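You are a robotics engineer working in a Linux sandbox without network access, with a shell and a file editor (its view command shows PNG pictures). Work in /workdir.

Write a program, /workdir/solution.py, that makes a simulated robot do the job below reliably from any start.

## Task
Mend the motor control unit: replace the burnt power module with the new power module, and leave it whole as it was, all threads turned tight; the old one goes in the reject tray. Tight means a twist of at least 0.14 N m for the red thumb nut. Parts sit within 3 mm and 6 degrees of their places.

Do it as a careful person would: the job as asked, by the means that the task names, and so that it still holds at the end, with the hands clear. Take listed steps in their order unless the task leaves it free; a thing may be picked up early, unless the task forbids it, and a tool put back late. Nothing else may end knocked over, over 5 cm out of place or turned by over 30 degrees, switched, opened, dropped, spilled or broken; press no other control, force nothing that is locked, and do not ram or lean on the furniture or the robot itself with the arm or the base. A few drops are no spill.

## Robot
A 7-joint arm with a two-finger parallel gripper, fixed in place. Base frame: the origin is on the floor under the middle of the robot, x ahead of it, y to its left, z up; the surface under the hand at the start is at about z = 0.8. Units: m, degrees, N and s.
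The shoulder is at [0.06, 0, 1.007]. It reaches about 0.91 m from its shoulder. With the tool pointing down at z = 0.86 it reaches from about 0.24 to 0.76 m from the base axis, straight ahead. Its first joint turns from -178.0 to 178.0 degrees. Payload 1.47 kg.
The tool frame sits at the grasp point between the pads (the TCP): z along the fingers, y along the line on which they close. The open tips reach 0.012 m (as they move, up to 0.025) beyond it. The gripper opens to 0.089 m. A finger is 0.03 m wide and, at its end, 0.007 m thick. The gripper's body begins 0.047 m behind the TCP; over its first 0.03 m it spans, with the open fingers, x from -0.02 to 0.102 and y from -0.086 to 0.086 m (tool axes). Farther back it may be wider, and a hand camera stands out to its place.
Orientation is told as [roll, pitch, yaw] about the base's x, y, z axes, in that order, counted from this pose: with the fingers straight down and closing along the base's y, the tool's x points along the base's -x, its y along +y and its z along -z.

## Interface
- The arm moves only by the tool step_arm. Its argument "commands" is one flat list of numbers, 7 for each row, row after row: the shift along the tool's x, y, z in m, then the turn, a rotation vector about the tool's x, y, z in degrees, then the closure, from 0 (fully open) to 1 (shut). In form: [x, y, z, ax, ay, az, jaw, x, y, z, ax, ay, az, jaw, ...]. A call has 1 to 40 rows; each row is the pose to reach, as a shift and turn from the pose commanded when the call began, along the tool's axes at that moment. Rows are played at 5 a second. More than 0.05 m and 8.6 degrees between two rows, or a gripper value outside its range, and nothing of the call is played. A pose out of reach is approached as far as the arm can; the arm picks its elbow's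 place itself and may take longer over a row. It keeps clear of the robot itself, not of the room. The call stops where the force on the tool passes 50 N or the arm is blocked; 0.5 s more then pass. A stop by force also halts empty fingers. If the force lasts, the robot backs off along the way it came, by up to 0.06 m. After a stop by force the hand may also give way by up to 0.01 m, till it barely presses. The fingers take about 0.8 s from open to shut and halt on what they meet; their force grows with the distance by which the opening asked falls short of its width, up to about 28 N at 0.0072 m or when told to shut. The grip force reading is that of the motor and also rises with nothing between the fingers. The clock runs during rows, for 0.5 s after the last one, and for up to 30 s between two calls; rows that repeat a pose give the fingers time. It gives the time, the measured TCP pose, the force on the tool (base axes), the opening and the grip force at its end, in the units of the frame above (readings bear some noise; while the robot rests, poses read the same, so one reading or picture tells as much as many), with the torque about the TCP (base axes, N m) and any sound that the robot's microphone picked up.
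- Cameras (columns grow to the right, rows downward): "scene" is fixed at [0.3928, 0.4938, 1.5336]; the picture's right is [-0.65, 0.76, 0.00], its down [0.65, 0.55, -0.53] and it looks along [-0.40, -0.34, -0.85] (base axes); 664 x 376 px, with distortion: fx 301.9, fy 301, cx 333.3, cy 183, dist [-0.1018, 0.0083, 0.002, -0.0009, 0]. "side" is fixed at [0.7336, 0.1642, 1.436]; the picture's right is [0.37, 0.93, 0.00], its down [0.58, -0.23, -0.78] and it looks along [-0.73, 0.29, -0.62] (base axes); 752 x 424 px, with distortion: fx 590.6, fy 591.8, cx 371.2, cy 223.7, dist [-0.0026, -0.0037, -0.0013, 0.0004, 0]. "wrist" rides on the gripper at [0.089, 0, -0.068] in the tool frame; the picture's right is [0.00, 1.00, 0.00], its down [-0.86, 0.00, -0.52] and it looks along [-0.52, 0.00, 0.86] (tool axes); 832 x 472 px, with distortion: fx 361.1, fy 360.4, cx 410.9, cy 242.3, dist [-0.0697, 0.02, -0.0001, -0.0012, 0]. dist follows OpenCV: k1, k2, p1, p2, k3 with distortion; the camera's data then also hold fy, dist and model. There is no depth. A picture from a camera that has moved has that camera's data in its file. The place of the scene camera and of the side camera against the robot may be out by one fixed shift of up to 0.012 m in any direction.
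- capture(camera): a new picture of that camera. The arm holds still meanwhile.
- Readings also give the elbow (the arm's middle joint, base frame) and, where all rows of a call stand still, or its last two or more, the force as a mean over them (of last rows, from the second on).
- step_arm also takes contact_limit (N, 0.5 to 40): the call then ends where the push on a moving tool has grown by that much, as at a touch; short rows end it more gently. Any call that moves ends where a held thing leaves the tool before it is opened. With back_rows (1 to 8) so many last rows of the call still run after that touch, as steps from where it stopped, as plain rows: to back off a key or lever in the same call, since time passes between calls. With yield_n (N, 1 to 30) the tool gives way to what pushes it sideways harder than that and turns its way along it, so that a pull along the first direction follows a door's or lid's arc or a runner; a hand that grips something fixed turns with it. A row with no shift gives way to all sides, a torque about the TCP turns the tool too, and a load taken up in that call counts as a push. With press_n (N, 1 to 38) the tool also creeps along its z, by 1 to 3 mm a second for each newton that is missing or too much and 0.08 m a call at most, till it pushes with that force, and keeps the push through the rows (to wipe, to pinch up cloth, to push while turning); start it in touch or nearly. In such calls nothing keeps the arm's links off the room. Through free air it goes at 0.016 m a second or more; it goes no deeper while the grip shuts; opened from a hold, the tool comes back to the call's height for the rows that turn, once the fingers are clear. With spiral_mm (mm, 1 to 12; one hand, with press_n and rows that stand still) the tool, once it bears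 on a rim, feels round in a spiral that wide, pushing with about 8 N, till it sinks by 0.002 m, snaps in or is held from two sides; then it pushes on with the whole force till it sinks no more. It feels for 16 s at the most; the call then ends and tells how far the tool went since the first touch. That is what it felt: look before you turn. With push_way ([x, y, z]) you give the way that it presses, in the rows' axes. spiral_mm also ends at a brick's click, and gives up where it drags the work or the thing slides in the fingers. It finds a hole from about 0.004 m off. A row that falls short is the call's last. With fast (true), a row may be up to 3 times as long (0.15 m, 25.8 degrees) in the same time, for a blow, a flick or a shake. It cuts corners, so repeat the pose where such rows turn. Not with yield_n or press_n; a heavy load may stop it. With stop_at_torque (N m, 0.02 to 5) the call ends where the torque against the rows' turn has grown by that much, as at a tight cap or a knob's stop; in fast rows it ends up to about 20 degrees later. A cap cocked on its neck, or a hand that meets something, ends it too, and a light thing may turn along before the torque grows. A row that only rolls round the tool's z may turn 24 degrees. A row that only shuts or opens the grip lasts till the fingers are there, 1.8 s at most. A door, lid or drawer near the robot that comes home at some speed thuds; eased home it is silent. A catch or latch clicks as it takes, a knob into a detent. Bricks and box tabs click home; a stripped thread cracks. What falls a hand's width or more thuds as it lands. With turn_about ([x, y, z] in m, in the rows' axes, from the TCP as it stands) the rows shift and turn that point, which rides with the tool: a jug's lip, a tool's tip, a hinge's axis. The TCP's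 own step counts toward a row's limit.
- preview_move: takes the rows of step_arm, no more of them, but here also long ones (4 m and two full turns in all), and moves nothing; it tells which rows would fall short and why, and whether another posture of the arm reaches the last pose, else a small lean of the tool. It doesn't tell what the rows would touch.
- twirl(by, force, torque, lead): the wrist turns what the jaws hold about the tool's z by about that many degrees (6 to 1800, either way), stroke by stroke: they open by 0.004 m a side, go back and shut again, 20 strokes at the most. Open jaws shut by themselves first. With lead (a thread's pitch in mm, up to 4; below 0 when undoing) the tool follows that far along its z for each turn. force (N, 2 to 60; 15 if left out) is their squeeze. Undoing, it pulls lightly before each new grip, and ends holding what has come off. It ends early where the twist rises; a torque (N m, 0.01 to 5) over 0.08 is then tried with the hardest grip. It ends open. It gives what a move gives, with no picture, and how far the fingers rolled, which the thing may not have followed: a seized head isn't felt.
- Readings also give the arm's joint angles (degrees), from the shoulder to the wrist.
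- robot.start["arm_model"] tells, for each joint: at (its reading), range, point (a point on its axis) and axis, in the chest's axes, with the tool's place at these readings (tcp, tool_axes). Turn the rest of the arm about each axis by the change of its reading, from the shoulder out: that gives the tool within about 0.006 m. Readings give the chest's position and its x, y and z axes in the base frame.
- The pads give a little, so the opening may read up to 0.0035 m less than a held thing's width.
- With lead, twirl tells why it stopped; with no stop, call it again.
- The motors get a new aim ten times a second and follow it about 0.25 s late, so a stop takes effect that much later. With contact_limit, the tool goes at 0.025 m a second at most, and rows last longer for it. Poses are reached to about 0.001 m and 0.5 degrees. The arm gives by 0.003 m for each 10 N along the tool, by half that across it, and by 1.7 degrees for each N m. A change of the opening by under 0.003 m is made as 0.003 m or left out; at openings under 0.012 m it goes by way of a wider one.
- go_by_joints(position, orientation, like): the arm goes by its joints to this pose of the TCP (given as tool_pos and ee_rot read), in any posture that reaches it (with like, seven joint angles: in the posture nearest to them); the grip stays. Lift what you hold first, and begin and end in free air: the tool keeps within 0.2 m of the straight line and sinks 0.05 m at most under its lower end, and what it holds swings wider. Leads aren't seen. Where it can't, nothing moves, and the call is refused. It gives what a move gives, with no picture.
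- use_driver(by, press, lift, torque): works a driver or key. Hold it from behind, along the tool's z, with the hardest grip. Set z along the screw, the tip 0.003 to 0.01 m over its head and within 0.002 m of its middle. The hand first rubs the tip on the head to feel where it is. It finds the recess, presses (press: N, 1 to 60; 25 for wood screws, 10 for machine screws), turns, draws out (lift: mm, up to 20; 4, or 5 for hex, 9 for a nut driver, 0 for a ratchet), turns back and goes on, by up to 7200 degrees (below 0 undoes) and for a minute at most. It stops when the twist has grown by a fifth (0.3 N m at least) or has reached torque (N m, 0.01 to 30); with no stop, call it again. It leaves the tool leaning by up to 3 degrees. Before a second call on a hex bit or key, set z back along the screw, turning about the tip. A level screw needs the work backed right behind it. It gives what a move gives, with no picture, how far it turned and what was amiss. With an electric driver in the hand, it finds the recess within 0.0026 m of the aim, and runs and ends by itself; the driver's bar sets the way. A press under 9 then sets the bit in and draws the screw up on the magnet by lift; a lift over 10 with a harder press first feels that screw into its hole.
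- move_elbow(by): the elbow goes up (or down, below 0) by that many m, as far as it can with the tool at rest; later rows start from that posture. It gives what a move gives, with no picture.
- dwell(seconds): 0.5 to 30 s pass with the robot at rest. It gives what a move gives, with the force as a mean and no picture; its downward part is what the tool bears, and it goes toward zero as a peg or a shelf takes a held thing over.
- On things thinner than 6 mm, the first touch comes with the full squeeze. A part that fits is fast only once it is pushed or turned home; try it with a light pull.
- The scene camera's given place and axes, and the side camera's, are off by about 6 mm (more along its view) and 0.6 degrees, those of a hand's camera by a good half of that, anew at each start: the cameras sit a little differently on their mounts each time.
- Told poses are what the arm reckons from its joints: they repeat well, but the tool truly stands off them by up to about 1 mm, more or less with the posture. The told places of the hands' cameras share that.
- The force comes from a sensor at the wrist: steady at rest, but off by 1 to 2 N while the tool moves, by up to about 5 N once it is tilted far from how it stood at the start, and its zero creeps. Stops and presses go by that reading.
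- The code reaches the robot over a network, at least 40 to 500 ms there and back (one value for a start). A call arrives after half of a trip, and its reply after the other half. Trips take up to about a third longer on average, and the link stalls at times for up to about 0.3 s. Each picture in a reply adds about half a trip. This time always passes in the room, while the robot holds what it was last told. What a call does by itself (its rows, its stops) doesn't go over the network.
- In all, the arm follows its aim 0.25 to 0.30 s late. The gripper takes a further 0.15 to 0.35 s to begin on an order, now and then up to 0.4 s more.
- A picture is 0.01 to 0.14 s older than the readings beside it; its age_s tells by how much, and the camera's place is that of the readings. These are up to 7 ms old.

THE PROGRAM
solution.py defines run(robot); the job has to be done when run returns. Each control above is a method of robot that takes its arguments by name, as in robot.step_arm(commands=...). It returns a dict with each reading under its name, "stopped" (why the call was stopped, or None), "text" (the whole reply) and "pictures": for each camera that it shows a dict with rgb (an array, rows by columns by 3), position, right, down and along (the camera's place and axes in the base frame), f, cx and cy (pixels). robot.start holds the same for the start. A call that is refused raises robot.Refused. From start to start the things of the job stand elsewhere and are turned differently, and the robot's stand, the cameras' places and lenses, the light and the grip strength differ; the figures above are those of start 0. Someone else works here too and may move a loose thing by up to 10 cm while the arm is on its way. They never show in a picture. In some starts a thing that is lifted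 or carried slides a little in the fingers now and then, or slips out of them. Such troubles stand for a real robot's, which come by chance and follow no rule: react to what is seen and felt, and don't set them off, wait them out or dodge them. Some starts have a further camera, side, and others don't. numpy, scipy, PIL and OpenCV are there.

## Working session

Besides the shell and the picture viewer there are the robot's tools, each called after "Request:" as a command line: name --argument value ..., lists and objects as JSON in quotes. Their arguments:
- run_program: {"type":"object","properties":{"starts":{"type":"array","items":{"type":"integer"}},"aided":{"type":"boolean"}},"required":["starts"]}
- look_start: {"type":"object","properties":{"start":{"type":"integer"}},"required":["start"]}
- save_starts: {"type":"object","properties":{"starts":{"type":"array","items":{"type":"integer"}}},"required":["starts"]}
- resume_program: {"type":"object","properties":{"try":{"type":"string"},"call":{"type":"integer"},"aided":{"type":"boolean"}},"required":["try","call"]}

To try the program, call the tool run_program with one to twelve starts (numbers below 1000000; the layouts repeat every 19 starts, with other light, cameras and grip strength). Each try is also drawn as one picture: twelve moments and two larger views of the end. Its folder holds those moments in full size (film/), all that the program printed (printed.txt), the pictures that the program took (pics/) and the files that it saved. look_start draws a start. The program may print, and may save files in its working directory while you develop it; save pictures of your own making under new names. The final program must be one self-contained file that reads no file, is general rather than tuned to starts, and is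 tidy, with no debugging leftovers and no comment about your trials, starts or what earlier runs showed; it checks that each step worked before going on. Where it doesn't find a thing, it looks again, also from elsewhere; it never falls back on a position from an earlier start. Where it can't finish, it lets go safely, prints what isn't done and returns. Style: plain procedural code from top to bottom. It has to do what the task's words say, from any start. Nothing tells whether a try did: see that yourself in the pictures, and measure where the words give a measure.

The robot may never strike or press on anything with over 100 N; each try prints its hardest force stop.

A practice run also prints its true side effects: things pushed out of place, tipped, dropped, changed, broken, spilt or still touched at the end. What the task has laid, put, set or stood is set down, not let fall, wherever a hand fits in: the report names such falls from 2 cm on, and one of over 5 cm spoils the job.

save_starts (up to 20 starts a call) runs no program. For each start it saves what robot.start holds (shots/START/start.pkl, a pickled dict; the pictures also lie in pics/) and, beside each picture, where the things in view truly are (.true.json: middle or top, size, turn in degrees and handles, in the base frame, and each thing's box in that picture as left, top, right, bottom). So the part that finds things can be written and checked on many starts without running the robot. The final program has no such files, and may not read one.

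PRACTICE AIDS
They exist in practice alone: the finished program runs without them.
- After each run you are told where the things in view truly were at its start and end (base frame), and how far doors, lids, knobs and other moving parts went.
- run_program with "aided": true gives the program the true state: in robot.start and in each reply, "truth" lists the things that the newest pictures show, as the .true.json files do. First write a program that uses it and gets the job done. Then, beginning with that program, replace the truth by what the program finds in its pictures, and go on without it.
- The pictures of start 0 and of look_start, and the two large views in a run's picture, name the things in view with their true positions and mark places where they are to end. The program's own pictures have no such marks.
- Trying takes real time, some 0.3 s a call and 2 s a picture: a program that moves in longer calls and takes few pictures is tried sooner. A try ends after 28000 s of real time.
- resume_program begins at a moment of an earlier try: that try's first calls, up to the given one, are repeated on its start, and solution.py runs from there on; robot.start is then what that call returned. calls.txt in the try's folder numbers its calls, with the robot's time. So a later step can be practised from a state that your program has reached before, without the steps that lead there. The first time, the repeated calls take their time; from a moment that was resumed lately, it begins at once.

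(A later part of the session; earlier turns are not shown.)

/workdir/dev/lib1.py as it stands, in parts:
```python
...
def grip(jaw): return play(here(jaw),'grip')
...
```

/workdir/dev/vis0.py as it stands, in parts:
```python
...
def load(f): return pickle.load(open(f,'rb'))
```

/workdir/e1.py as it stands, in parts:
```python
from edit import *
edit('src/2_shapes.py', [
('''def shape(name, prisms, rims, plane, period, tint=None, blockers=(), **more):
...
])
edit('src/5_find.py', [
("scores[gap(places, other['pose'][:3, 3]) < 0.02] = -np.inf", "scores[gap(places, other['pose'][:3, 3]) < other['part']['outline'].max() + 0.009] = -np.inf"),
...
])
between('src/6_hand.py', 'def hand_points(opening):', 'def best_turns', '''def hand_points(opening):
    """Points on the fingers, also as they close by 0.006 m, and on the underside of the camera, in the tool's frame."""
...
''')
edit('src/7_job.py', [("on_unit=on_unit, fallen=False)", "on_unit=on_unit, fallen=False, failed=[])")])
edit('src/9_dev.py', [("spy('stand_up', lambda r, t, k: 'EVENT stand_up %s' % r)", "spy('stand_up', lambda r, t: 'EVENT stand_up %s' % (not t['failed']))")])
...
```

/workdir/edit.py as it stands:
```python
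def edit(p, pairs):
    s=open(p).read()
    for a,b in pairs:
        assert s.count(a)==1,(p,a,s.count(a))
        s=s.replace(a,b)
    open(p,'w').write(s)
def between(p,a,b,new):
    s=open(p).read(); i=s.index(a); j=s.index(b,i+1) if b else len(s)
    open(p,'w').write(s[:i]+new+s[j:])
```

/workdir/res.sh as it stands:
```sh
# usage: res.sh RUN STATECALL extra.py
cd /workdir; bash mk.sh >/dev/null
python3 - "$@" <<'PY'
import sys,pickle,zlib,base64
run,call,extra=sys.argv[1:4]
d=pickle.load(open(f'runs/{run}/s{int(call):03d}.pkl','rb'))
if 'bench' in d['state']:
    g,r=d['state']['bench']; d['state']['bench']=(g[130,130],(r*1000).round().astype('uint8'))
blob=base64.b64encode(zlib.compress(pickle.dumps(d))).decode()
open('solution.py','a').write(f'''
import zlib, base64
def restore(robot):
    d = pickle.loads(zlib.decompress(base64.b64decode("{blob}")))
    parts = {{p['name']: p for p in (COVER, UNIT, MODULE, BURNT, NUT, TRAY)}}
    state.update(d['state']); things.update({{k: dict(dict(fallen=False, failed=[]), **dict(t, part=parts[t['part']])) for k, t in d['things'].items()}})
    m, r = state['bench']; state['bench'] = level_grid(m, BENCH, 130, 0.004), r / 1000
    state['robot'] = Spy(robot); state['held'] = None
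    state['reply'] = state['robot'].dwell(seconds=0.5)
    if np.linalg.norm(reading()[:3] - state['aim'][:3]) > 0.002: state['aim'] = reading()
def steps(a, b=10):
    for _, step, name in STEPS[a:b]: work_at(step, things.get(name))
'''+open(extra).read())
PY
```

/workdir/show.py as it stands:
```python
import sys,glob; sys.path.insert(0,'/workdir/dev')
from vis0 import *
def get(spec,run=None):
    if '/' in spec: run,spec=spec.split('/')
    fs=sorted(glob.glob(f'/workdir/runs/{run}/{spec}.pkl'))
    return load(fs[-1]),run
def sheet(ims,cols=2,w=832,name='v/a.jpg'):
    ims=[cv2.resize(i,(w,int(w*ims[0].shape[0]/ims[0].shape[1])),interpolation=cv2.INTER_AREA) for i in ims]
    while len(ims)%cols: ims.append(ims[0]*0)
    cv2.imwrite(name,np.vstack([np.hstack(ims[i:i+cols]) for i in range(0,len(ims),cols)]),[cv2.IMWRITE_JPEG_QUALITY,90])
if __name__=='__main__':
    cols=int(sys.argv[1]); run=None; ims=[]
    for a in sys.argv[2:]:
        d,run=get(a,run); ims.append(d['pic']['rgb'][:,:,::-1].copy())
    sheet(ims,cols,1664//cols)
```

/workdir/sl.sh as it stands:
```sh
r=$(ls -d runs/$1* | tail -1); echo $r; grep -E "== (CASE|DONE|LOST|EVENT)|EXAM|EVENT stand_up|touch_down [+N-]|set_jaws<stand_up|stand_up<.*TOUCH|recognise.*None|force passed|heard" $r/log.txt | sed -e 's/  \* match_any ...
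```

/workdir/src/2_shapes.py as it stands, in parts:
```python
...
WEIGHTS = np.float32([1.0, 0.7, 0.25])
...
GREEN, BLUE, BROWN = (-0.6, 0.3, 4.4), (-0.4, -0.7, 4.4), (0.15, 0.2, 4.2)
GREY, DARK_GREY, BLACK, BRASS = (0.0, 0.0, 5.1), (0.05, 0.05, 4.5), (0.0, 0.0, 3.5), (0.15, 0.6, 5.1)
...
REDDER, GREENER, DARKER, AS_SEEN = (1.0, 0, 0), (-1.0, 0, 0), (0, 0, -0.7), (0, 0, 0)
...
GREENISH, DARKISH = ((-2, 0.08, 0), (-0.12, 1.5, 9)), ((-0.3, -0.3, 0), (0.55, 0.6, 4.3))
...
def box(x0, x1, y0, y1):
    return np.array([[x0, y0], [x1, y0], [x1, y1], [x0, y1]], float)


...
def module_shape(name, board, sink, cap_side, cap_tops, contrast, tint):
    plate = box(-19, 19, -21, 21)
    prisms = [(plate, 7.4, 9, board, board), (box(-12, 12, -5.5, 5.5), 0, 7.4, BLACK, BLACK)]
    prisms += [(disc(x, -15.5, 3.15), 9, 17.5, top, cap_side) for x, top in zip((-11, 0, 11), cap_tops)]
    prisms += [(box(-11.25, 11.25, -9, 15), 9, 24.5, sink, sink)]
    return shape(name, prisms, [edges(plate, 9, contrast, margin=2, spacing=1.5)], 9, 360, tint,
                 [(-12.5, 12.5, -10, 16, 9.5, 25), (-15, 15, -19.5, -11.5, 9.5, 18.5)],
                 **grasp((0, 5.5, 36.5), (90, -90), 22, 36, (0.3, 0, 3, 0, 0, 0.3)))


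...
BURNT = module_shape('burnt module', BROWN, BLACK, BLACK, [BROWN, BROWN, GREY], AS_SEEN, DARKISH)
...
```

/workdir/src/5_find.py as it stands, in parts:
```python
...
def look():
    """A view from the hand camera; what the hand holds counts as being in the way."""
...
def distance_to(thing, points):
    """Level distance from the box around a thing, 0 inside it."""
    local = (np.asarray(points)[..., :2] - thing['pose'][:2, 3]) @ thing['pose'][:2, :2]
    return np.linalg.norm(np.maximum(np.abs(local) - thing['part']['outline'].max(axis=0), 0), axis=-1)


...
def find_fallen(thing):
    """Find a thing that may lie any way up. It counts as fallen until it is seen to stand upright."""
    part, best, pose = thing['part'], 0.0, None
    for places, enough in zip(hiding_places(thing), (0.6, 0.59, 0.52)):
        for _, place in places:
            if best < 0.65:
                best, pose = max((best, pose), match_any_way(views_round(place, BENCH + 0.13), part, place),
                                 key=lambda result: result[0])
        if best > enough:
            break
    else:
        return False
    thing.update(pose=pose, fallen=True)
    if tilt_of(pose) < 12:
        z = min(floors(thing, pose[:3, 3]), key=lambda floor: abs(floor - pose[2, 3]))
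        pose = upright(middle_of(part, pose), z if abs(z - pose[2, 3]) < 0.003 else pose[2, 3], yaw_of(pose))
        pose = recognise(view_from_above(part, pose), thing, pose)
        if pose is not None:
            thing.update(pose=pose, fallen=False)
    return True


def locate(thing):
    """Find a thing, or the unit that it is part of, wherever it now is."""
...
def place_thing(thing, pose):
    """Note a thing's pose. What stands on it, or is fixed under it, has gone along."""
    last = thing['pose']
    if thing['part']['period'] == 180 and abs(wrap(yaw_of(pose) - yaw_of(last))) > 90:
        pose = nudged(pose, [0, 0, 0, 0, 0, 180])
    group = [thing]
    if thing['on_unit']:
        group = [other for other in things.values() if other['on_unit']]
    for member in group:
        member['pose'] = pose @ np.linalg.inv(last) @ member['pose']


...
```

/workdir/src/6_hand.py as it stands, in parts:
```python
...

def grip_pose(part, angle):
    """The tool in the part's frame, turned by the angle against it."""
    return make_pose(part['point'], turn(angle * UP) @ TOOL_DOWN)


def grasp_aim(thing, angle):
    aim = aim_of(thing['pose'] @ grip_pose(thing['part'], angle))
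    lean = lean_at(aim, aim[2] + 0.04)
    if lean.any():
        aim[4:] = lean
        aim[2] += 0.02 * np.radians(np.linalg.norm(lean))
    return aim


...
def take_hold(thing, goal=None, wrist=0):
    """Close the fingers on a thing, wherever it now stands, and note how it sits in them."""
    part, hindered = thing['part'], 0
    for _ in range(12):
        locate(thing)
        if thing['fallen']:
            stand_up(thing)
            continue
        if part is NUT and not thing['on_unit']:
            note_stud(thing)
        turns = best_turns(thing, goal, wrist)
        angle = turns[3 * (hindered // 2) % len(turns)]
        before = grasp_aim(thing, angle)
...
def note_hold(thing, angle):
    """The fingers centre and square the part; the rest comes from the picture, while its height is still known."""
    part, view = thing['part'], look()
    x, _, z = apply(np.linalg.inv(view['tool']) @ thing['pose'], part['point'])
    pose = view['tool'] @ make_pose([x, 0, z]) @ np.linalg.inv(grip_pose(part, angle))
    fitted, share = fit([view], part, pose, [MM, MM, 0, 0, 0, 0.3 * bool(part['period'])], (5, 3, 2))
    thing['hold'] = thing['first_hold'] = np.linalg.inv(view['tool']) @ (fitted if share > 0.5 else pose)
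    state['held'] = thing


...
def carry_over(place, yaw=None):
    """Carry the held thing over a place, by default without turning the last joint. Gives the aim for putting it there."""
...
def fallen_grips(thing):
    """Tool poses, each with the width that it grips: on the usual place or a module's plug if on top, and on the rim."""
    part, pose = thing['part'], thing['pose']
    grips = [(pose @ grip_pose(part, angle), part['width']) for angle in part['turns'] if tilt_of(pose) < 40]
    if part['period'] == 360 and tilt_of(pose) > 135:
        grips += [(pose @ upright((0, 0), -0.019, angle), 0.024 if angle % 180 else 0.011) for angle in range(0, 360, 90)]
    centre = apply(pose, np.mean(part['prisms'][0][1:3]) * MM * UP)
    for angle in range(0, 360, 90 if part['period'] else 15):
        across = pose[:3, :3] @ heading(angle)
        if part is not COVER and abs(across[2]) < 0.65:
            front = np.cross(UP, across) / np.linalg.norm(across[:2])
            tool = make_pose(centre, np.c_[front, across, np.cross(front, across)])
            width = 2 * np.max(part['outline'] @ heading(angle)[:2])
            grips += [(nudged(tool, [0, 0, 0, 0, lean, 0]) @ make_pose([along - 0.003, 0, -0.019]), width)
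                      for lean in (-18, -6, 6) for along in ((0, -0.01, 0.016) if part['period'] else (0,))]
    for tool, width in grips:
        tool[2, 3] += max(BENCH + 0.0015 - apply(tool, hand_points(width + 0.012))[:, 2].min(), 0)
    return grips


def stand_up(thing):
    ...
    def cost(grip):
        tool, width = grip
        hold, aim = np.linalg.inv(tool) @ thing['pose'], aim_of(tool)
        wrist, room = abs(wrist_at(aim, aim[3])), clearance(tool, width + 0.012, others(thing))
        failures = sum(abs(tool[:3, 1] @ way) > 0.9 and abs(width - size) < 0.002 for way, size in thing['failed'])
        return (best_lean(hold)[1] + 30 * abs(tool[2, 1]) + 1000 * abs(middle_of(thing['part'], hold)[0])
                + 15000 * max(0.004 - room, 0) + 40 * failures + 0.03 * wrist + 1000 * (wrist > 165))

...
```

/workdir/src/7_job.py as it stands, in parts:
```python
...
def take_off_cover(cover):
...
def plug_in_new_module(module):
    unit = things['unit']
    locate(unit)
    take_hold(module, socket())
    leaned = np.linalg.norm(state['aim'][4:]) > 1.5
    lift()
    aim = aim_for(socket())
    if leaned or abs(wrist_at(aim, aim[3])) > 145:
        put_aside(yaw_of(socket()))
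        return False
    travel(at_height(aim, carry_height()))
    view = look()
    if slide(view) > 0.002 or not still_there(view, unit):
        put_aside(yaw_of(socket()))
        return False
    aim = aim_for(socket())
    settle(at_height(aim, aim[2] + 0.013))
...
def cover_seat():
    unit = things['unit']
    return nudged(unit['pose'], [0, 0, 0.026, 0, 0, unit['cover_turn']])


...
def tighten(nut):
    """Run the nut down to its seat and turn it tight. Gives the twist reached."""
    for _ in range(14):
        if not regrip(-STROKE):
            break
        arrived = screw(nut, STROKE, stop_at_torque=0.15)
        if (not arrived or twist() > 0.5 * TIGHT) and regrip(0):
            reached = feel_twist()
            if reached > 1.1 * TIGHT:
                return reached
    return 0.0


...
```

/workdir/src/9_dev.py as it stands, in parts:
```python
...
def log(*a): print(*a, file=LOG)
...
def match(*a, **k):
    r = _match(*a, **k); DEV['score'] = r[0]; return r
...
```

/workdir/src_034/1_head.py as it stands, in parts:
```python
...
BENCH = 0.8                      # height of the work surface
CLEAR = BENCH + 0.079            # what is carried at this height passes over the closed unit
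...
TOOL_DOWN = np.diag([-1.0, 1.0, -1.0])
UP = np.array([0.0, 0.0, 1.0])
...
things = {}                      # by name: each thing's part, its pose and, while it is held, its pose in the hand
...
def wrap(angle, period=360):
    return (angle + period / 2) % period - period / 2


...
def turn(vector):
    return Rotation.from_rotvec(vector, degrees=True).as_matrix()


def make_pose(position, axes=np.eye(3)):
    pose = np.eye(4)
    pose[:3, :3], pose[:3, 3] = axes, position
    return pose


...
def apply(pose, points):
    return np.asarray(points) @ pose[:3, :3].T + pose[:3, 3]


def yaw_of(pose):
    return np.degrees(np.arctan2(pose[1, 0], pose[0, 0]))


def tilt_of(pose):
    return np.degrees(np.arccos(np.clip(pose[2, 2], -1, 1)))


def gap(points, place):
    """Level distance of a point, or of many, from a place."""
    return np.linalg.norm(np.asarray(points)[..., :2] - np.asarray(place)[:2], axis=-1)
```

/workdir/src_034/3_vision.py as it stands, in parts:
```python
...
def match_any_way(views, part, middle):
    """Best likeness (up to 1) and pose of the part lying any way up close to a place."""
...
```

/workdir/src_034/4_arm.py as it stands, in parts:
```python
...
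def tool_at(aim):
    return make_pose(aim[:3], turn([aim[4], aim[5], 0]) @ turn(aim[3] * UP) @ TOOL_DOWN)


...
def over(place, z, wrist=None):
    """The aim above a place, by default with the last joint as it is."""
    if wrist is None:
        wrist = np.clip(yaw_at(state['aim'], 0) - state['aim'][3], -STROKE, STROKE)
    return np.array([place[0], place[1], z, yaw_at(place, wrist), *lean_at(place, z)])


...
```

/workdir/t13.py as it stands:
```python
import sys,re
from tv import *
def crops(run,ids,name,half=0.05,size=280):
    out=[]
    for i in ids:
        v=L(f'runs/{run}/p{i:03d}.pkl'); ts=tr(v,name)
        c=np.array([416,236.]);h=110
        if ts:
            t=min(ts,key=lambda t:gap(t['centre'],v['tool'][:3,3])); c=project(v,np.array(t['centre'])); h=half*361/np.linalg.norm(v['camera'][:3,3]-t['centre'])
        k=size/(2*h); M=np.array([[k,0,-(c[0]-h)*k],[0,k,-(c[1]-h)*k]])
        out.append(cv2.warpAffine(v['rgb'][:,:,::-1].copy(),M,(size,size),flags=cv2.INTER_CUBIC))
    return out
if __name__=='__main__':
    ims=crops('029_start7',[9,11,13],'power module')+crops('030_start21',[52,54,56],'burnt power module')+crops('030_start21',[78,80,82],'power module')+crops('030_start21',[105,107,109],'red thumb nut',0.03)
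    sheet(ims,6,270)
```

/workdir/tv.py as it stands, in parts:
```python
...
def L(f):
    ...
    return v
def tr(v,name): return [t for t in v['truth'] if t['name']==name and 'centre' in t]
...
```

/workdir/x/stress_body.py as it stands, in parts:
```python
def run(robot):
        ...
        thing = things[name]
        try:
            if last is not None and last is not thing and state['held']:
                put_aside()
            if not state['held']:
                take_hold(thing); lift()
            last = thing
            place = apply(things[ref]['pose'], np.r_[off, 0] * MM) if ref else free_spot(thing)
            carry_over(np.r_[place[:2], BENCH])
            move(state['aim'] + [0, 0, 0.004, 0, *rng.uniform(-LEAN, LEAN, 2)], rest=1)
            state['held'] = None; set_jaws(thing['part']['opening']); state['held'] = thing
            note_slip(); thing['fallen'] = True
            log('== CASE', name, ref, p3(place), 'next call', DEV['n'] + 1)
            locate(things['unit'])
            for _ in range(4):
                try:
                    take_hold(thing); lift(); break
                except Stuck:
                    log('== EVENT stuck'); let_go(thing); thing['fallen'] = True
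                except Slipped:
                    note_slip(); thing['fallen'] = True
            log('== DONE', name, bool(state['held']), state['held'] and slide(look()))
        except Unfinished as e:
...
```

Request:
resume_program --try "026_start30" --call 183 --aided true

```text
start 30: the program ran to its end; ended at 2248 s after 445 calls; force stops 0; side effects: none; picture: runs/036_start30/film.png
truly, at the start (base frame, m): motor control unit middle [0.25, 0.547, 0.83], turned 17.0 degrees; control unit cover middle [0.25, 0.547, 0.847], turned 17.0 degrees; power module middle [0.298, 0.411, 0.812], turned 174.0 degrees; red thumb nut middle [0.198, 0.531, 0.858], turned 17.0 degrees; red thumb nut middle [0.303, 0.563, 0.858], turned 17.0 degrees; reject tray top [0.368, 0.705, 0.802], turned -6.0 degrees; tested parts tray middle [0.21, 0.705, 0.808], turned 0.0 degrees
truly, at the end (base frame, m): motor control unit middle [0.25, 0.546, 0.83], turned 17.0 degrees; control unit cover middle [0.05, 0.548, 0.821], turned 36.0 degrees; power module middle [0.298, 0.411, 0.812], turned 174.0 degrees; red thumb nut middle [0.152, 0.431, 0.806], turned 19.0 degrees; red thumb nut middle [0.4, 0.519, 0.806], turned 12.0 degrees; burnt power module middle [0.461, 0.476, 0.812], turned 58.0 degrees; reject tray top [0.368, 0.705, 0.802], turned -6.0 degrees; reject tray middle [0.368, 0.705, 0.808], turned -6.0 degrees; iron cord middle [0.522, 0.8, 0.808]; tested parts tray middle [0.21, 0.705, 0.808], turned 0.0 degrees; flux pen middle [0.271, 0.775, 0.806], turned -90.0 degrees; soldering iron middle [0.44, 0.873, 0.838], turned 0.0 degrees
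truly, parts that move: parts scale tare button slides from 0 (shut) to 2 (open) mm: -0 at the start, -0 to -0 on the way, -0 at the end; solder reel turns from 0 (shut) to 360 (open) degrees: -0 at the start, -0 to -0 on the way, -0 at the end
```

```bash
cd /workdir; bash sl.sh 036 | cut -c1-115 | grep -v "touch_down [+-][012]\." | head -110
```

```text
runs/036_start30
== CASE burnt module unit (242.9 544.6 800.0) next call 18
EXAM burnt module sc0.85 (242.7 545.5 818.1) y17.1 t20.7 ERR(0.7 0.3 -0.5) y0 tt18
[29] set_jaws<stand_up 386.9 (244.1 537.8 853.7) w 0.0221 j7 -44.6
  * stand_up EVENT stand_up True
EXAM burnt module sc0.70 (471.6 463.9 801.2) y49.1 t1.6 ERR(-0.2 0.6 1.4) y0 tt0
== DONE burnt module True 6.412334431499267e-06
== CASE burnt module unit (241.9 575.0 800.0) next call 61
EXAM burnt module sc0.60 (230.4 566.3 839.5) y-76.4 t179.5 ERR(0.4 -0.8 -0.7) y-179 tt180
EXAM burnt module sc0.46 (193.6 560.0 812.1) y15.3 t18.5 ERR(-34.3 -10.2 -4.3) y-88 tt180
EXAM burnt module sc0.60 (230.9 567.1 840.0) y-77.6 t178.9 ERR(0.6 0.1 -0.2) y179 tt180
EXAM burnt module sc0.32 (91.5 707.8 804.1) y-105.5 t66.0 ERR(-147.4 147.5 -18.9) y151 tt180
EXAM burnt module sc0.30 (207.8 500.3 809.1) y-160.5 t23.5 ERR(-22.5 -61.9 -7.6) y96 tt180
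EXAM burnt module sc0.29 (296.6 428.7 818.1) y-1.0 t115.7 ERR(68.5 -149.2 -15.2) y-104 tt180
EXAM burnt module sc0.16 (372.3 739.7 824.7) y-179.7 t90.8 ERR(142.1 184.9 -3.4) y77 tt180
EXAM burnt module sc0.19 (290.9 506.3 806.9) y-141.2 t78.8 ERR(55.4 -50.0 -18.8) y116 tt180
[120] set_jaws<stand_up 803.3 (231.0 567.2 859.1) w 0.0172 j7 -15.2
[121] set_jaws<stand_up 804.5 (231.0 567.2 859.2) w 0.0291 j7 -15.2
  * stand_up EVENT stand_up False
EXAM burnt module sc0.58 (229.0 567.2 839.2) y101.7 t175.9 ERR(-0.2 0.1 -1.0) y-0 tt180
EXAM burnt module sc0.46 (193.4 560.2 812.1) y15.3 t18.5 ERR(-34.5 -10.0 -4.3) y-87 tt180
EXAM burnt module sc0.61 (230.9 567.1 840.0) y-78.5 t178.8 ERR(0.6 0.1 -0.2) y180 tt180
EXAM burnt module sc0.35 (86.9 714.1 803.9) y-170.7 t28.6 ERR(-148.5 149.5 -13.3) y87 tt180
EXAM burnt module sc0.29 (207.6 500.2 809.1) y-160.5 t23.5 ERR(-22.7 -61.9 -7.6) y97 tt180
EXAM burnt module sc0.15 (413.4 671.9 855.3) y-12.7 t47.0 ERR(181.8 96.1 35.6) y-115 tt180
EXAM burnt module sc0.31 (298.5 427.3 821.6) y-3.3 t123.6 ERR(68.6 -149.9 -13.2) y-105 tt180
EXAM burnt module sc0.17 (269.6 506.6 850.8) y-30.0 t94.1 ERR(37.1 -48.5 22.0) y-132 tt180
[181] set_jaws<stand_up 1147.3 (231.4 566.4 859.0) w 0.026 j7 58.0
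  * stand_up EVENT stand_up True
EXAM burnt module sc0.38 (442.7 491.0 814.0) y-132.4 t83.8 ERR(5.7 -2.8 3.4) y-1 tt180
EXAM burnt module sc0.56 (428.5 500.5 822.4) y-130.2 t176.7 ERR(-0.1 -1.2 -1.8) y1 tt180
EXAM burnt module sc0.34 (298.9 589.2 810.4) y15.5 t29.6 ERR(-134.6 84.5 9.0) y146 tt180
EXAM burnt module sc0.31 (316.2 533.2 805.6) y-151.9 t38.9 ERR(-119.4 32.3 3.1) y-21 tt180
EXAM burnt module sc0.31 (300.5 591.9 816.3) y-84.4 t42.0 ERR(-134.4 85.5 13.4) y47 tt180
EXAM burnt module sc0.56 (427.8 500.1 823.6) y-132.4 t176.6 ERR(-0.5 -1.2 -0.6) y-1 tt180
EXAM burnt module sc0.22 (445.1 354.7 776.4) y98.5 t46.7 ERR(13.8 -155.5 -27.2) y-130 tt180
EXAM burnt module sc0.32 (316.0 535.4 808.9) y-156.7 t35.7 ERR(-119.1 33.1 6.8) y-26 tt180
EXAM burnt module sc0.45 (239.8 555.7 809.1) y17.1 t69.8 ERR(-185.2 42.6 1.3) y148 tt180
EXAM burnt module sc0.21 (276.5 604.8 819.1) y54.8 t55.3 ERR(-148.5 93.2 14.1) y-174 tt180
EXAM burnt module sc0.32 (199.5 505.1 812.3) y-161.4 t45.4 ERR(-219.9 4.8 8.9) y-30 tt180
[273] set_jaws<stand_up 1611.7 (426.1 502.3 833.2) w 0.0385 j7 -82.1
  * stand_up EVENT stand_up True
EXAM burnt module sc0.45 (438.3 493.0 819.1) y48.7 t154.6 ERR(0.5 0.6 -3.9) y-179 tt180
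EXAM burnt module sc0.56 (434.0 496.4 825.6) y-132.4 t178.6 ERR(-0.0 0.2 1.4) y-0 tt180
EXAM burnt module sc0.34 (298.7 590.2 810.5) y12.4 t31.4 ERR(-140.8 90.9 9.0) y144 tt180
EXAM burnt module sc0.31 (317.3 534.0 807.5) y-148.9 t41.9 ERR(-124.8 38.3 4.6) y-17 tt180
EXAM burnt module sc0.31 (301.6 592.8 816.9) y-84.1 t46.9 ERR(-139.8 91.9 13.2) y48 tt180
EXAM burnt module sc0.55 (433.8 496.2 823.6) y-131.5 t179.5 ERR(-0.3 0.1 -0.6) y0 tt180
EXAM burnt module sc0.32 (315.4 536.3 808.8) y-156.7 t35.0 ERR(-125.6 39.5 6.9) y-25 tt180
EXAM burnt module sc0.45 (250.5 531.6 818.0) y-155.1 t96.3 ERR(-188.5 46.7 4.6) y-23 tt180
EXAM burnt module sc0.21 (276.7 604.8 817.9) y52.7 t58.3 ERR(-154.2 98.8 12.3) y-175 tt180
EXAM burnt module sc0.41 (186.9 554.9 814.0) y21.6 t38.5 ERR(-239.6 60.2 11.5) y154 tt180
EXAM burnt module sc0.24 (98.3 745.0 791.2) y-175.0 t55.9 ERR(-345.9 248.7 -14.0) y-43 tt180
[365] set_jaws<stand_up 2080.2 (436.3 494.0 836.5) w 0.038 j7 68.2
  * stand_up EVENT stand_up True
EXAM burnt module sc0.62 (458.2 475.2 822.4) y50.3 t112.3 ERR(0.6 0.5 -0.2) y0 tt112
[385] set_jaws<stand_up 2151.8 (449.9 481.6 838.3) w 0.038 j7 -74.7
  * stand_up EVENT stand_up True
EXAM burnt module sc0.69 (461.9 474.4 799.6) y57.5 t3.9 ERR(0.3 -1.1 -0.2) y-1 tt0
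== LOST burnt module the burnt module cannot be gripped
```

```bash
cd /workdir; sed -n '/^\[385\]/,$p' runs/036_start30/log.txt | grep -v "PIC\|travel<" | cut -c1-165 | head -50; sed -n '/^\[273\]/,/^\[285\]/p' runs/036_start30/log.txt | cut -c1-150
```

```text
[385] set_jaws<stand_up 2151.8 (449.9 481.6 838.3) r 0.7 -17.9 -40.0 F 0.0 0.2 0.0 Tz -0.03 w 0.038 j7 -74.7
[386] lift<stand_up 2153.4 (449.7 481.4 850.3) r 0.7 -17.9 -40.0 F -0.1 0.1 0.0 Tz -0.03 w 0.038 j7 -75.1
[387] lift<stand_up 2155.2 (449.7 481.7 918.7) r 0.7 -17.9 -39.9 F -0.5 0.2 -0.7 Tz -0.02 w 0.038 j7 -78.2
[388] lay_down<stand_up 2156.6 (450.2 482.1 919.8) r 0.3 -0.1 -39.9 F -0.6 0.0 -0.5 Tz -0.02 w 0.038 j7 -89.7
  * free_spot burnt module (466.5 466.7 800.0)
[390] lay_down<stand_up 2160.1 (467.3 465.8 919.2) r -0.2 56.1 -41.3 F -0.7 0.0 -0.2 Tz -0.07 w 0.038 j7 -118.8
[391] touch_down<lay_down 2163.9 (466.6 466.5 838.6) r -0.2 56.1 -41.2 F -0.1 0.4 0.1 Tz 0.02 w 0.038 j7 -124.8
[392] touch_down<lay_down 2166.4 (466.6 466.5 825.5) r -0.2 56.1 -41.2 F -0.1 0.2 0.5 Tz 0.0 w 0.038 j7 -125.6 stopped in row 10: TOUCH
  * touch_down -0.9
[393] set_jaws<let_go 2167.7 (466.6 466.5 825.5) r -0.2 56.1 -41.2 F -0.1 0.2 0.4 Tz 0.0 w 0.0499 j7 -125.6
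[394] let_go<release 2168.9 (466.4 466.2 845.1) r -0.2 56.0 -41.2 F -0.3 0.1 0.3 Tz -0.02 w 0.0499 j7 -124.3
  * stand_up EVENT stand_up True
  * best_places [(0.0, '(457.4 474.8 815.0)')]
[395] rise<travel 2169.9 (466.1 466.2 904.4) r -0.3 56.0 -41.3 F -0.7 -0.4 -0.1 Tz -0.1 w 0.0499 j7 -119.9
  * match_any_way EXAM burnt module at (457.4 474.8 815.0) sc0.69 (461.9 474.4 799.6) y57.5 t3.9 ERR(0.3 -1.1 -0.2) y-1 tt0
  * recognise burnt module sc0.84 [0.92] (461.6 475.4 800.0) y57.2 t0.0 ERR(0.6 -0.6 0.2) y-1 tt0
  * recognise burnt module sc0.78 [0.8] (461.9 475.2 800.0) y-122.5 t0.0 ERR(0.9 -0.8 0.2) y179 tt0
[407] rise<travel 2211.5 (456.9 477.7 904.9) r 0.0 -0.1 147.2 F 0.1 -0.5 0.0 Tz -0.02 w 0.0356 j7 72.1
  * recognise burnt module sc0.78 [0.84] (461.8 475.3 800.0) y57.5 t0.0 ERR(0.8 -0.7 0.2) y-1 tt0
  * recognise burnt module sc0.79 [0.8] (462.0 475.2 800.0) y-122.3 t0.0 ERR(1.0 -0.8 0.2) y180 tt0
[413] rise<travel 2217.1 (457.0 478.1 905.4) r -0.1 0.0 147.4 F -0.3 -0.4 -0.2 Tz -0.02 w 0.0356 j7 72.2
  * recognise burnt module sc0.77 [0.86] (461.7 475.4 800.0) y57.6 t0.0 ERR(0.7 -0.6 0.2) y-0 tt0
  * recognise burnt module sc0.78 [0.83] (462.0 475.1 800.0) y-122.3 t0.0 ERR(1.0 -0.9 0.2) y180 tt0
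[419] rise<travel 2222.7 (456.9 477.2 904.8) r 0.0 0.0 147.8 F -0.5 -0.4 0.0 Tz -0.03 w 0.0364 j7 72.2
  * recognise burnt module sc0.78 [0.87] (461.6 475.5 800.0) y57.5 t0.0 ERR(0.6 -0.5 0.2) y-1 tt0
  * recognise burnt module sc0.78 [0.83] (461.9 475.3 800.0) y-122.4 t0.0 ERR(0.9 -0.7 0.2) y180 tt0
[425] rise<travel 2228.4 (457.5 478.0 905.4) r -0.1 0.0 147.5 F -0.3 0.0 0.3 Tz -0.02 w 0.0359 j7 72.0
  * recognise burnt module sc0.77 [0.87] (461.6 475.4 800.0) y57.3 t0.0 ERR(0.6 -0.6 0.2) y-1 tt0
  * recognise burnt module sc0.78 [0.83] (461.9 475.1 800.0) y-122.4 t0.0 ERR(0.9 -0.9 0.2) y180 tt0
[431] rise<travel 2234.0 (457.3 477.6 905.1) r -0.1 0.0 147.4 F 0.0 -0.2 -0.1 Tz -0.02 w 0.0356 j7 72.4
  * recognise burnt module sc0.78 [0.86] (461.7 475.2 800.0) y57.5 t0.0 ERR(0.7 -0.8 0.2) y-1 tt0
  * recognise burnt module sc0.78 [0.81] (461.9 475.2 800.0) y-122.3 t0.0 ERR(0.9 -0.8 0.2) y180 tt0
[437] rise<travel 2239.6 (456.4 477.9 904.8) r -0.1 0.0 147.4 F -0.3 -0.2 -0.3 Tz -0.02 w 0.0359 j7 72.0
  * recognise burnt module sc0.77 [0.86] (461.8 475.2 800.0) y57.4 t0.0 ERR(0.8 -0.8 0.2) y-1 tt0
  * recognise burnt module sc0.78 [0.83] (461.9 475.2 800.0) y-122.2 t0.0 ERR(0.9 -0.8 0.2) y180 tt0
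== LOST burnt module the burnt module cannot be gripped
[443] set_jaws<clear_hands 2245.5 (457.4 477.2 870.9) r -0.1 -0.1 147.3 F -0.4 0.0 -0.3 Tz -0.02 w 0.0504 j7 71.4
[444] rise<clear_hands 2246.8 (457.3 477.6 914.7) r -0.1 0.0 147.3 F 0.3 0.0 0.0 Tz -0.02 w 0.0504 j7 72.6
[273] set_jaws<stand_up 1611.7 (426.1 502.3 833.2) r -1.0 -18.0 -40.0 F -0.1 -0.5 0.3 Tz 0.01 w 0.0385 j7 -82.1
[274] lift<stand_up 1613.3 (426.4 502.6 845.4) r -1.0 -18.0 -39.9 F -0.5 -0.5 -0.5 Tz 0.03 w 0.038 j7 -82.2
[275] lift<stand_up 1615.2 (426.3 501.7 916.5) r -1.0 -18.0 -40.0 F -0.3 -0.3 -0.4 Tz 0.01 w 0.038 j7 -83.1
[276] lay_down<stand_up 1616.7 (426.7 501.8 916.7) r 0.2 0.2 -40.3 F -0.8 -0.3 0.0 Tz -0.01 w 0.038 j7 -93.9
  * free_spot burnt module (466.5 466.7 800.0)
[277] travel<lay_down 1617.9 (466.9 465.5 916.4) r 0.2 0.0 -41.0 F -0.3 -0.4 -0.2 Tz 0.0 w 0.038 j7 -98.2
[278] lay_down<stand_up 1620.3 (467.1 466.0 916.8) r -0.1 55.9 -41.0 F -0.5 -0.3 -0.3 Tz -0.07 w 0.038 j7 -123.7
[279] touch_down<lay_down 1624.0 (466.8 466.0 840.4) r -0.1 55.8 -41.1 F -0.2 -0.2 0.2 Tz -0.05 w 0.038 j7 -129.1
[280] touch_down<lay_down 1626.7 (467.2 466.6 826.8) r 0.0 55.8 -41.0 F -0.2 0.0 0.6 Tz -0.05 w 0.038 j7 -129.9 stopped in row 10: TOUCH
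  * touch_down -1.6
[281] set_jaws<let_go 1627.9 (467.2 466.5 826.8) r 0.0 55.8 -41.0 F -0.3 -0.2 0.1 Tz -0.05 w 0.0499 j7 -129.9
[282] let_go<release 1629.1 (466.6 466.7 847.4) r 0.0 55.8 -41.0 F -0.1 -0.2 -0.6 Tz -0.03 w 0.0499 j7 -128.5
  * stand_up EVENT stand_up True
  * best_places [(0.0, '(460.2 473.1 815.0)')]
[283] rise<travel 1630.1 (466.5 465.8 904.0) r -0.3 55.7 -41.2 F -0.7 -0.3 -0.2 Tz -0.08 w 0.0499 j7 -124.1
[284] travel<views_round 1632.6 (460.2 472.1 930.2) r 0.1 0.1 -20.3 F -0.5 -0.5 -0.4 Tz -0.01 w 0.0889 j7 -116.0
[285] PIC views_round<find_fallen
```

```bash
cd /workdir && grep -n "PIC" runs/036_start30/log.txt | tail -4; cat > t19.py <<'E'
from t13 import *
ims=crops('036_start30',[412,415],'burnt power module',0.036,400)+crops('035_start30',[336],'burnt power module',0.036,400)
sheet(ims,3,400)
E
grep -E "^\[41[0-6]\]" runs/036_start30/log.txt | cut -c1-60
```

```text
537:[433] PIC view_from_above<find_standing
541:[436] PIC take_hold<run
545:[439] PIC view_from_above<find_standing
549:[442] PIC take_hold<run
[410] travel<take_hold 2214.8 (457.4 477.8 904.9) r 0.0 0.0 
[411] travel<take_hold 2215.8 (457.5 477.2 870.7) r 0.0 0.0 
[412] PIC take_hold<run
[413] rise<travel 2217.1 (457.0 478.1 905.4) r -0.1 0.0 147.
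[414] travel<view_from_above 2218.6 (462.0 474.3 904.7) r 0.
[415] PIC view_from_above<find_standing
[416] travel<take_hold 2220.5 (457.4 477.8 904.5) r 0.0 0.0 
```

```bash
cd /workdir && python3 t19.py
```

```text
(no output)
```

View /workdir/v/a.jpg

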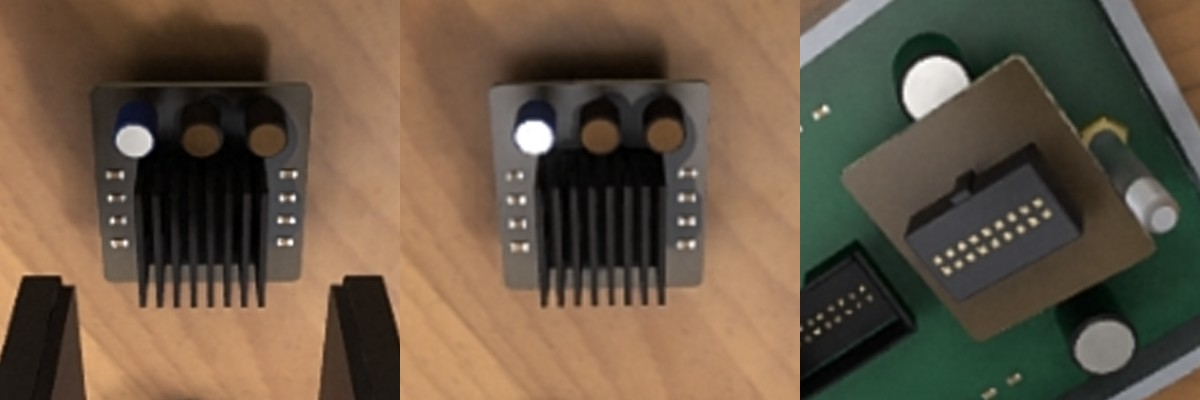

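```bash
cd /workdir && cat > t21.py <<'E'
from tv import *
import os
cases=[]
if os.path.exists('c21.pkl'): cases=pickle.load(open('c21.pkl','rb'))
else:
  for f in sorted(glob.glob('runs/02[0-9]_start*/p*.pkl')+glob.glob('runs/03[0-9]_start*/p*.pkl')):
    try: d=pickle.load(open(f,'rb'))
    except Exception: continue
    ts=[t for t in d.get('truth') or [] if t['name']=='burnt power module' and 'centre' in t and not t.get('tilt')]
    if not ts or 'corr' not in d: continue
    t=ts[0]; tp=np.array(d['r']['tool_pos'])
    if gap(tp,t['centre'])<0.015 and 0.045<tp[2]-t['centre'][2]<0.1 and d['r']['gripper_width']>0.03 and t['centre'][2]<0.82: cases.append(f)
  pickle.dump(cases,open('c21.pkl','wb'))
print(len(cases))
vs=[L(f) for f in cases]
def model(board,sink,side,tops,blue=None,plug=(12,5.5)):
    p=module_shape('burnt module',board,sink,side,tops,AS_SEEN,DARKISH)
    if blue: q=p['prisms'][4]; p['prisms'][4]=(*q[:4],blue)
    return p
RUST=(0.35,0.35,4.3); SOOT=(0,0,3.0); WHITE=(0,0,5.4); NAVY=(-0.2,-0.7,3.7)
models={'old':BURNT,
'a':model((0.1,0.12,4.4),BLACK,BLACK,[RUST,RUST,WHITE]),
'b':model((0.1,0.12,4.4),SOOT,BLACK,[RUST,RUST,WHITE],NAVY),
'c':model(BROWN,SOOT,BLACK,[RUST,RUST,WHITE],NAVY),
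'd':model((0.1,0.12,4.2),(0,0,3.3),(0.1,0.1,3.4),[RUST,RUST,WHITE],NAVY),
'e':model((0.07,0.09,4.3),(0,0,3.2),(0.1,0.1,3.4),[RUST,RUST,WHITE],NAVY)}
for n,p in models.items():
    r=[]
    for v in vs:
        t=tr(v,'burnt power module')[0]; z=0.802 if t['centre'][2]>0.8135 else 0.8
        r.append([match(v,p,np.array(t['centre']),z,0.006,[t['yaw']+k])[0] for k in(0,180)])
    r=np.array(r); m=r[:,0]-r[:,1]
    print(n,'true',np.round(np.percentile(r[:,0],[0,20,50]),2),'margin',np.round(np.percentile(m,[0,10,20,50,90]),3),(m<0).sum())
E
python3 t21.py
```

```text
52
old true [0.76 0.77 0.89] margin [-0.026 -0.022  0.007  0.031  0.049] 7
a true [0.77 0.81 0.89] margin [-0.009 -0.007  0.02   0.038  0.057] 7
b true [0.76 0.8  0.89] margin [-0.02  -0.018  0.02   0.045  0.066] 7
c true [0.75 0.77 0.89] margin [-0.029 -0.026  0.015  0.045  0.069] 7
d true [0.77 0.8  0.89] margin [-0.009 -0.006  0.024  0.043  0.063] 7
e true [0.78 0.81 0.89] margin [-0.007 -0.005  0.024  0.043  0.064] 7
```

```bash
cd /workdir && cat >> t21.py <<'E'
print('---')
for w in ([1,.7,.25],[1,.7,.5],[1,.7,1],[0,0,1]):
  WEIGHTS[:]=w
  import tv; 
  for n in 'ae':
    p=models[n]; r=[]
    for v in vs:
        t=tr(v,'burnt power module')[0]; z=0.802 if t['centre'][2]>0.8135 else 0.8
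        r.append([match(v,p,np.array(t['centre']),z,0.006,[t['yaw']+k])[0] for k in(0,180)])
    r=np.array(r); m=r[:,0]-r[:,1]
    print(w,n,'true',np.round(np.percentile(r[:,0],[0,20,50]),2),'margin',np.round(np.percentile(m,[0,10,20,50,90]),3),(m<0).sum())
E
python3 t21.py | sed -n '/---/,$p'
```

```text
---
[1, 0.7, 0.25] a true [0.77 0.81 0.89] margin [-0.009 -0.007  0.02   0.038  0.057] 7
[1, 0.7, 0.25] e true [0.78 0.81 0.89] margin [-0.007 -0.005  0.024  0.043  0.064] 7
[1, 0.7, 0.5] a true [0.77 0.79 0.87] margin [-0.022 -0.016  0.011  0.052  0.084] 7
[1, 0.7, 0.5] e true [0.76 0.78 0.87] margin [-0.035 -0.029 -0.001  0.055  0.085] 13
[1, 0.7, 1] a true [0.72 0.79 0.82] margin [-0.021 -0.017  0.019  0.06   0.092] 7
[1, 0.7, 1] e true [0.73 0.79 0.82] margin [-0.03  -0.025  0.01   0.049  0.079] 8
[0, 0, 1] a true [0.57 0.72 0.77] margin [-0.061 -0.022 -0.017  0.008  0.052] 21
[0, 0, 1] e true [0.59 0.74 0.78] margin [-0.066 -0.032 -0.028 -0.01   0.034] 29
```

```bash
cd /workdir && python3 - <<'E'
from edit import *
edit('src/2_shapes.py', [("(box(-12, 12, -5.5, 5.5), 0, 7.4, BLACK, BLACK)", "(box(-13, 13, -7.5, 7.5), 0, 7.4, BLACK, BLACK)")])
edit('src/6_hand.py', [
('''def grip_pose(part, angle):
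    """The tool in the part's frame, turned by the angle against it."""
    return make_pose(part['point'], turn(angle * UP) @ TOOL_DOWN)
''','''def grip_pose(thing, angle):
    """The tool in the thing's frame, turned by the angle against it."""
    if thing['part'] is BURNT and not thing['on_unit']:
        # Its two ends are hard to tell apart, so it is taken by its middle and above its capacitors.
        return make_pose([0, 0, 0.0445], turn(angle * UP) @ TOOL_DOWN)
    return make_pose(thing['part']['point'], turn(angle * UP) @ TOOL_DOWN)
'''),
("thing['pose'] @ grip_pose(thing['part'], angle))", "thing['pose'] @ grip_pose(thing, angle))"),
('''    part, view = thing['part'], look()
    x, _, z = apply(np.linalg.inv(view['tool']) @ thing['pose'], part['point'])
    pose = view['tool'] @ make_pose([x, 0, z]) @ np.linalg.inv(grip_pose(part, angle))
''','''    part, grip, view = thing['part'], grip_pose(thing, angle), look()
    x, _, z = apply(np.linalg.inv(view['tool']) @ thing['pose'], grip[:3, 3])
    pose = view['tool'] @ make_pose([x, 0, z]) @ np.linalg.inv(grip)
'''),
("pose @ grip_pose(part, angle), part['width'])", "pose @ grip_pose(thing, angle), part['width'])"),
("0.024 if angle % 180 else 0.011", "0.026 if angle % 180 else 0.017"),
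("+ 15000 * max(0.004 - room, 0) + 40 * failures + 0.03 * wrist + 1000 * (wrist > 165))",
 "+ 15000 * max(0.004 - room, 0) + 20 * (width < 0.04) + 40 * failures\n                + 0.03 * wrist + 1000 * (wrist > 165))"),
("    for _ in range(12):\n        locate(thing)", "    for _ in range(14):\n        locate(thing)"),
])
edit('src/5_find.py', [("    if thing['part']['period'] == 180 and abs(", "    if (thing['part']['period'] == 180 or thing['part'] is BURNT) and abs(")])
E
cat > t22.py <<'E'
from tv import *
from multiprocessing import Pool
import re
RUST=(0.35,0.35,4.3); WHITE=(0,0,5.4)
M={'old':BURNT,'a':module_shape('burnt module',(0.1,0.12,4.4),BLACK,BLACK,[RUST,RUST,WHITE],AS_SEEN,DARKISH),
 'f':module_shape('burnt module',(0.15,0.2,4.45),BLACK,BLACK,[RUST,RUST,WHITE],AS_SEEN,DARKISH)}
cases=[]
for run in('035_start30','036_start30'):
    pics=[]
    for l in open(f'runs/{run}/log.txt'):
        m=re.match(r'\[(\d+)\] PIC views_round<find_fallen',l)
        if m: pics.append(int(m[1]))
        m=re.search(r'EXAM burnt module at \((.*?)\) sc([\d.]+)',l)
        if m: cases.append((run,pics[-3:],np.array(m[1].split(),float)/1e3,float(m[2])))
cases=[c for c in cases if c[3]>0.43]; cases=cases[:2]+cases[2::2]
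def job(c):
    cv2.setNumThreads(1)
    vs=[L(f'runs/{c[0]}/p{i:03d}.pkl') for i in c[1]]; t=tr(vs[0],'burnt power module'); o=f'{c[0][:3]} {c[1][0]} was {c[3]} tt{t[0].get("tilt") if t else None}'
    for n,p in M.items():
        s,pose=match_any_way(vs,p,c[2]); o+=f' | {n} {s:.2f} t{tilt_of(pose):.0f}'+(f' e{np.linalg.norm(apply(pose,[0,0,.0122])-t[0]["centre"])*1e3:.0f} y{wrap(yaw_of(pose)-t[0]["yaw"]):.0f}' if t else '')
    return o
print(len(cases))
for o in Pool(4).imap(job,cases): print(o)
E
nproc; time python3 t22.py
```

```text
2
10
Still running in the background as job /tmp/bash_jobs.1000/14a0cbfb4f7d (pid 8454).
```

```bash
cat /tmp/bash_jobs.1000/14a0cbfb4f7d/stdout; ps aux | grep t22 | head -5; kill -- -$(cat /tmp/bash_jobs.1000/14a0cbfb4f7d/pid); cd /workdir; sed -i 's/^for o in Pool(4).imap(job,cases): print(o)/for o in map(job,cases): print(o,flush=True)/; s/    cv2.setNumThreads(1)//' t22.py; timeout 550 python3 t22.py
```

```text
2
10
035 352 was 0.44 tt163 | old 0.42 t40 e87 y-90 | a 0.40 t40 e87 y-91 | f 0.41 t40 e87 y-91
036 21 was 0.85 tt18 | old 0.85 t21 e1 y0 | a 0.85 t19 e1 y-1 | f 0.85 t21 e1 y0
036 41 was 0.7 tt0 | old 0.70 t2 e2 y0 | a 0.73 t2 e2 y0 | f 0.71 t3 e2 y-1
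036 76 was 0.46 tt180 | old 0.46 t19 e36 y-89 | a 0.45 t19 e34 y2 | f 0.46 t20 e34 y2
036 125 was 0.58 tt180 | old 0.60 t179 e1 y-1 | a 0.59 t178 e1 y-179 | f 0.60 t179 e1 y-179
036 143 was 0.61 tt180 | old 0.64 t180 e1 y180 | a 0.62 t180 e1 y180 | f 0.63 t180 e1 y180
036 235 was 0.56 tt180 | old 0.60 t179 e1 y-180 | a 0.60 t178 e1 y-0 | f 0.59 t179 e1 y-180
036 285 was 0.45 tt180 | old 0.38 t92 e7 y-7 | a 0.44 t150 e4 y-178 | f 0.37 t90 e7 y-4
036 327 was 0.55 tt180 | old 0.60 t179 e1 y180 | a 0.60 t179 e1 y-180 | f 0.60 t179 e1 y-180
036 377 was 0.62 tt112 | old 0.65 t110 e1 y0 | a 0.62 t110 e1 y0 | f 0.63 t110 e1 y0
agent     8594  0.0  0.0   4320  2620 ?        S    14:39   0:00 grep t22
10
035 352 was 0.44 tt163 | old 0.42 t40 e87 y-90 | a 0.40 t40 e87 y-91 | f 0.41 t40 e87 y-91
036 21 was 0.85 tt18 | old 0.85 t21 e1 y0 | a 0.85 t19 e1 y-1 | f 0.85 t21 e1 y0
036 41 was 0.7 tt0 | old 0.70 t2 e2 y0 | a 0.73 t2 e2 y0 | f 0.71 t3 e2 y-1
036 76 was 0.46 tt180 | old 0.46 t19 e36 y-89 | a 0.45 t19 e34 y2 | f 0.46 t20 e34 y2bash: kill: (-8454) - No such process
```

```bash
cd /workdir && python3 - <<'E'
from edit import *
edit('src/5_find.py', [("(0.6, 0.59, 0.52)", "(0.57, 0.56, 0.5)"), ("if best < 0.65:", "if best < 0.6:")])
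edit('x/stress_body.py', [("            carry_over(np.r_[place[:2], BENCH])\n", """            yaw = None
            if name == 'cover' and ref and np.hypot(*off) < 45:
                yaw = yaw_of(tool_at(over(place, CLEAR)) @ thing['hold']); yaw += wrap(yaw_of(things[ref]['pose']) - yaw, 180)
            carry_over(np.r_[place[:2], BENCH], yaw)
""")])
E
cat > x/s3.py <<'E'
SEED, LEAN = 7, 3
PLAN = [('cover', 'unit', [0, 0]), ('cover', 'unit', [8, 6]), ('cover', 'unit', [-10, -35]), ('cover', 'unit', [-60, 10]), ('cover', None, None), ('cover', 'unit', [20, -60]), ('cover', 'unit', [-25, -15]), ('cover', 'unit', [-90, -30])]
E
cat x/stress_body.py >> x/s3.py; bash res.sh 026_start30 183 x/s3.py
```

```text
(no output)
```

Request:
resume_program --try "026_start30" --call 183 --aided true

```text
start 30: the program ran to its end; ended at 387 s after 43 calls; force stops 0; side effects: none; picture: runs/037_start30/film.png
truly, at the start (base frame, m): motor control unit middle [0.25, 0.547, 0.83], turned 17.0 degrees; control unit cover middle [0.25, 0.547, 0.847], turned 17.0 degrees; power module middle [0.298, 0.411, 0.812], turned 174.0 degrees; red thumb nut middle [0.198, 0.531, 0.858], turned 17.0 degrees; red thumb nut middle [0.303, 0.563, 0.858], turned 17.0 degrees; reject tray top [0.368, 0.705, 0.802], turned -6.0 degrees; tested parts tray middle [0.21, 0.705, 0.808], turned 0.0 degrees
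truly, at the end (base frame, m): motor control unit middle [0.251, 0.546, 0.83], turned 17.0 degrees; control unit cover middle [0.25, 0.547, 0.847], turned 17.0 degrees; power module middle [0.298, 0.411, 0.812], turned 174.0 degrees; red thumb nut middle [0.152, 0.431, 0.806], turned 19.0 degrees; red thumb nut middle [0.4, 0.519, 0.806], turned 12.0 degrees; burnt power module middle [0.365, 0.706, 0.814], turned 12.0 degrees; reject tray top [0.368, 0.705, 0.802], turned -6.0 degrees; tested parts tray middle [0.21, 0.705, 0.808], turned 0.0 degrees; flux pen middle [0.271, 0.775, 0.806], turned -90.0 degrees; parts scale tare button middle [0.077, 0.713, 0.819], slid to -0.0 (shut 0.0, open 0.002); reject tray middle [0.368, 0.705, 0.808], turned -6.0 degrees; load switch board middle [0.27, 0.864, 0.808], turned 0.0 degrees; soldering tile middle [0.27, 0.86, 0.803], turned 0.0 degrees; parts scale middle [0.035, 0.775, 0.809], turned 0.0 degrees; soldering iron middle [0.44, 0.873, 0.838], turned 0.0 degrees; brass wool pot middle [0.365, 0.95, 0.813], turned 0.0 degrees
truly, parts that move: parts scale tare button slides from 0 (shut) to 2 (open) mm: -0 at the start, -0 to -0 on the way, -0 at the end; solder reel turns from 0 (shut) to 360 (open) degrees: -0 at the start, -0 to -0 on the way, -0 at the end
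```

```bash
cd /workdir; bash sl.sh 037 | cut -c1-115 | grep -v "touch_down [+-][012]\." | head -80
```

```text
runs/037_start30
== CASE cover unit (250.6 546.9 800.0) next call 16
  * recognise unit sc0.58 [0.09, 0.25] None
  * recognise unit sc0.66 [0.0, 0.12] None
  * recognise unit sc0.68 [0.19, 0.02] None
  * recognise unit sc0.68 [0.11, 0.02] None
== LOST cover the unit is not to be seen
```

```bash
cd /workdir && python3 - <<'E'
from edit import *
edit('src/7_job.py', [('''    unit = things['unit']
    locate(unit)
    take_hold(cover, cover_seat())
''','''    unit = things['unit']
    if cover['fallen']:
        locate(cover)
        if distance_to(unit, cover['pose'][:3, 3]) < 0.07:
            take_off_cover(cover)
    locate(unit)
    take_hold(cover, cover_seat())
''')])
edit('x/stress_body.py', [("            locate(things['unit'])\n", "            if name in ('new module', 'burnt module'): locate(things['unit'])\n")])
E
head -2 x/s3.py > x/tmp.py; cat x/tmp.py x/stress_body.py > x/s3.py; bash res.sh 026_start30 183 x/s3.py
```

```text
(no output)
```

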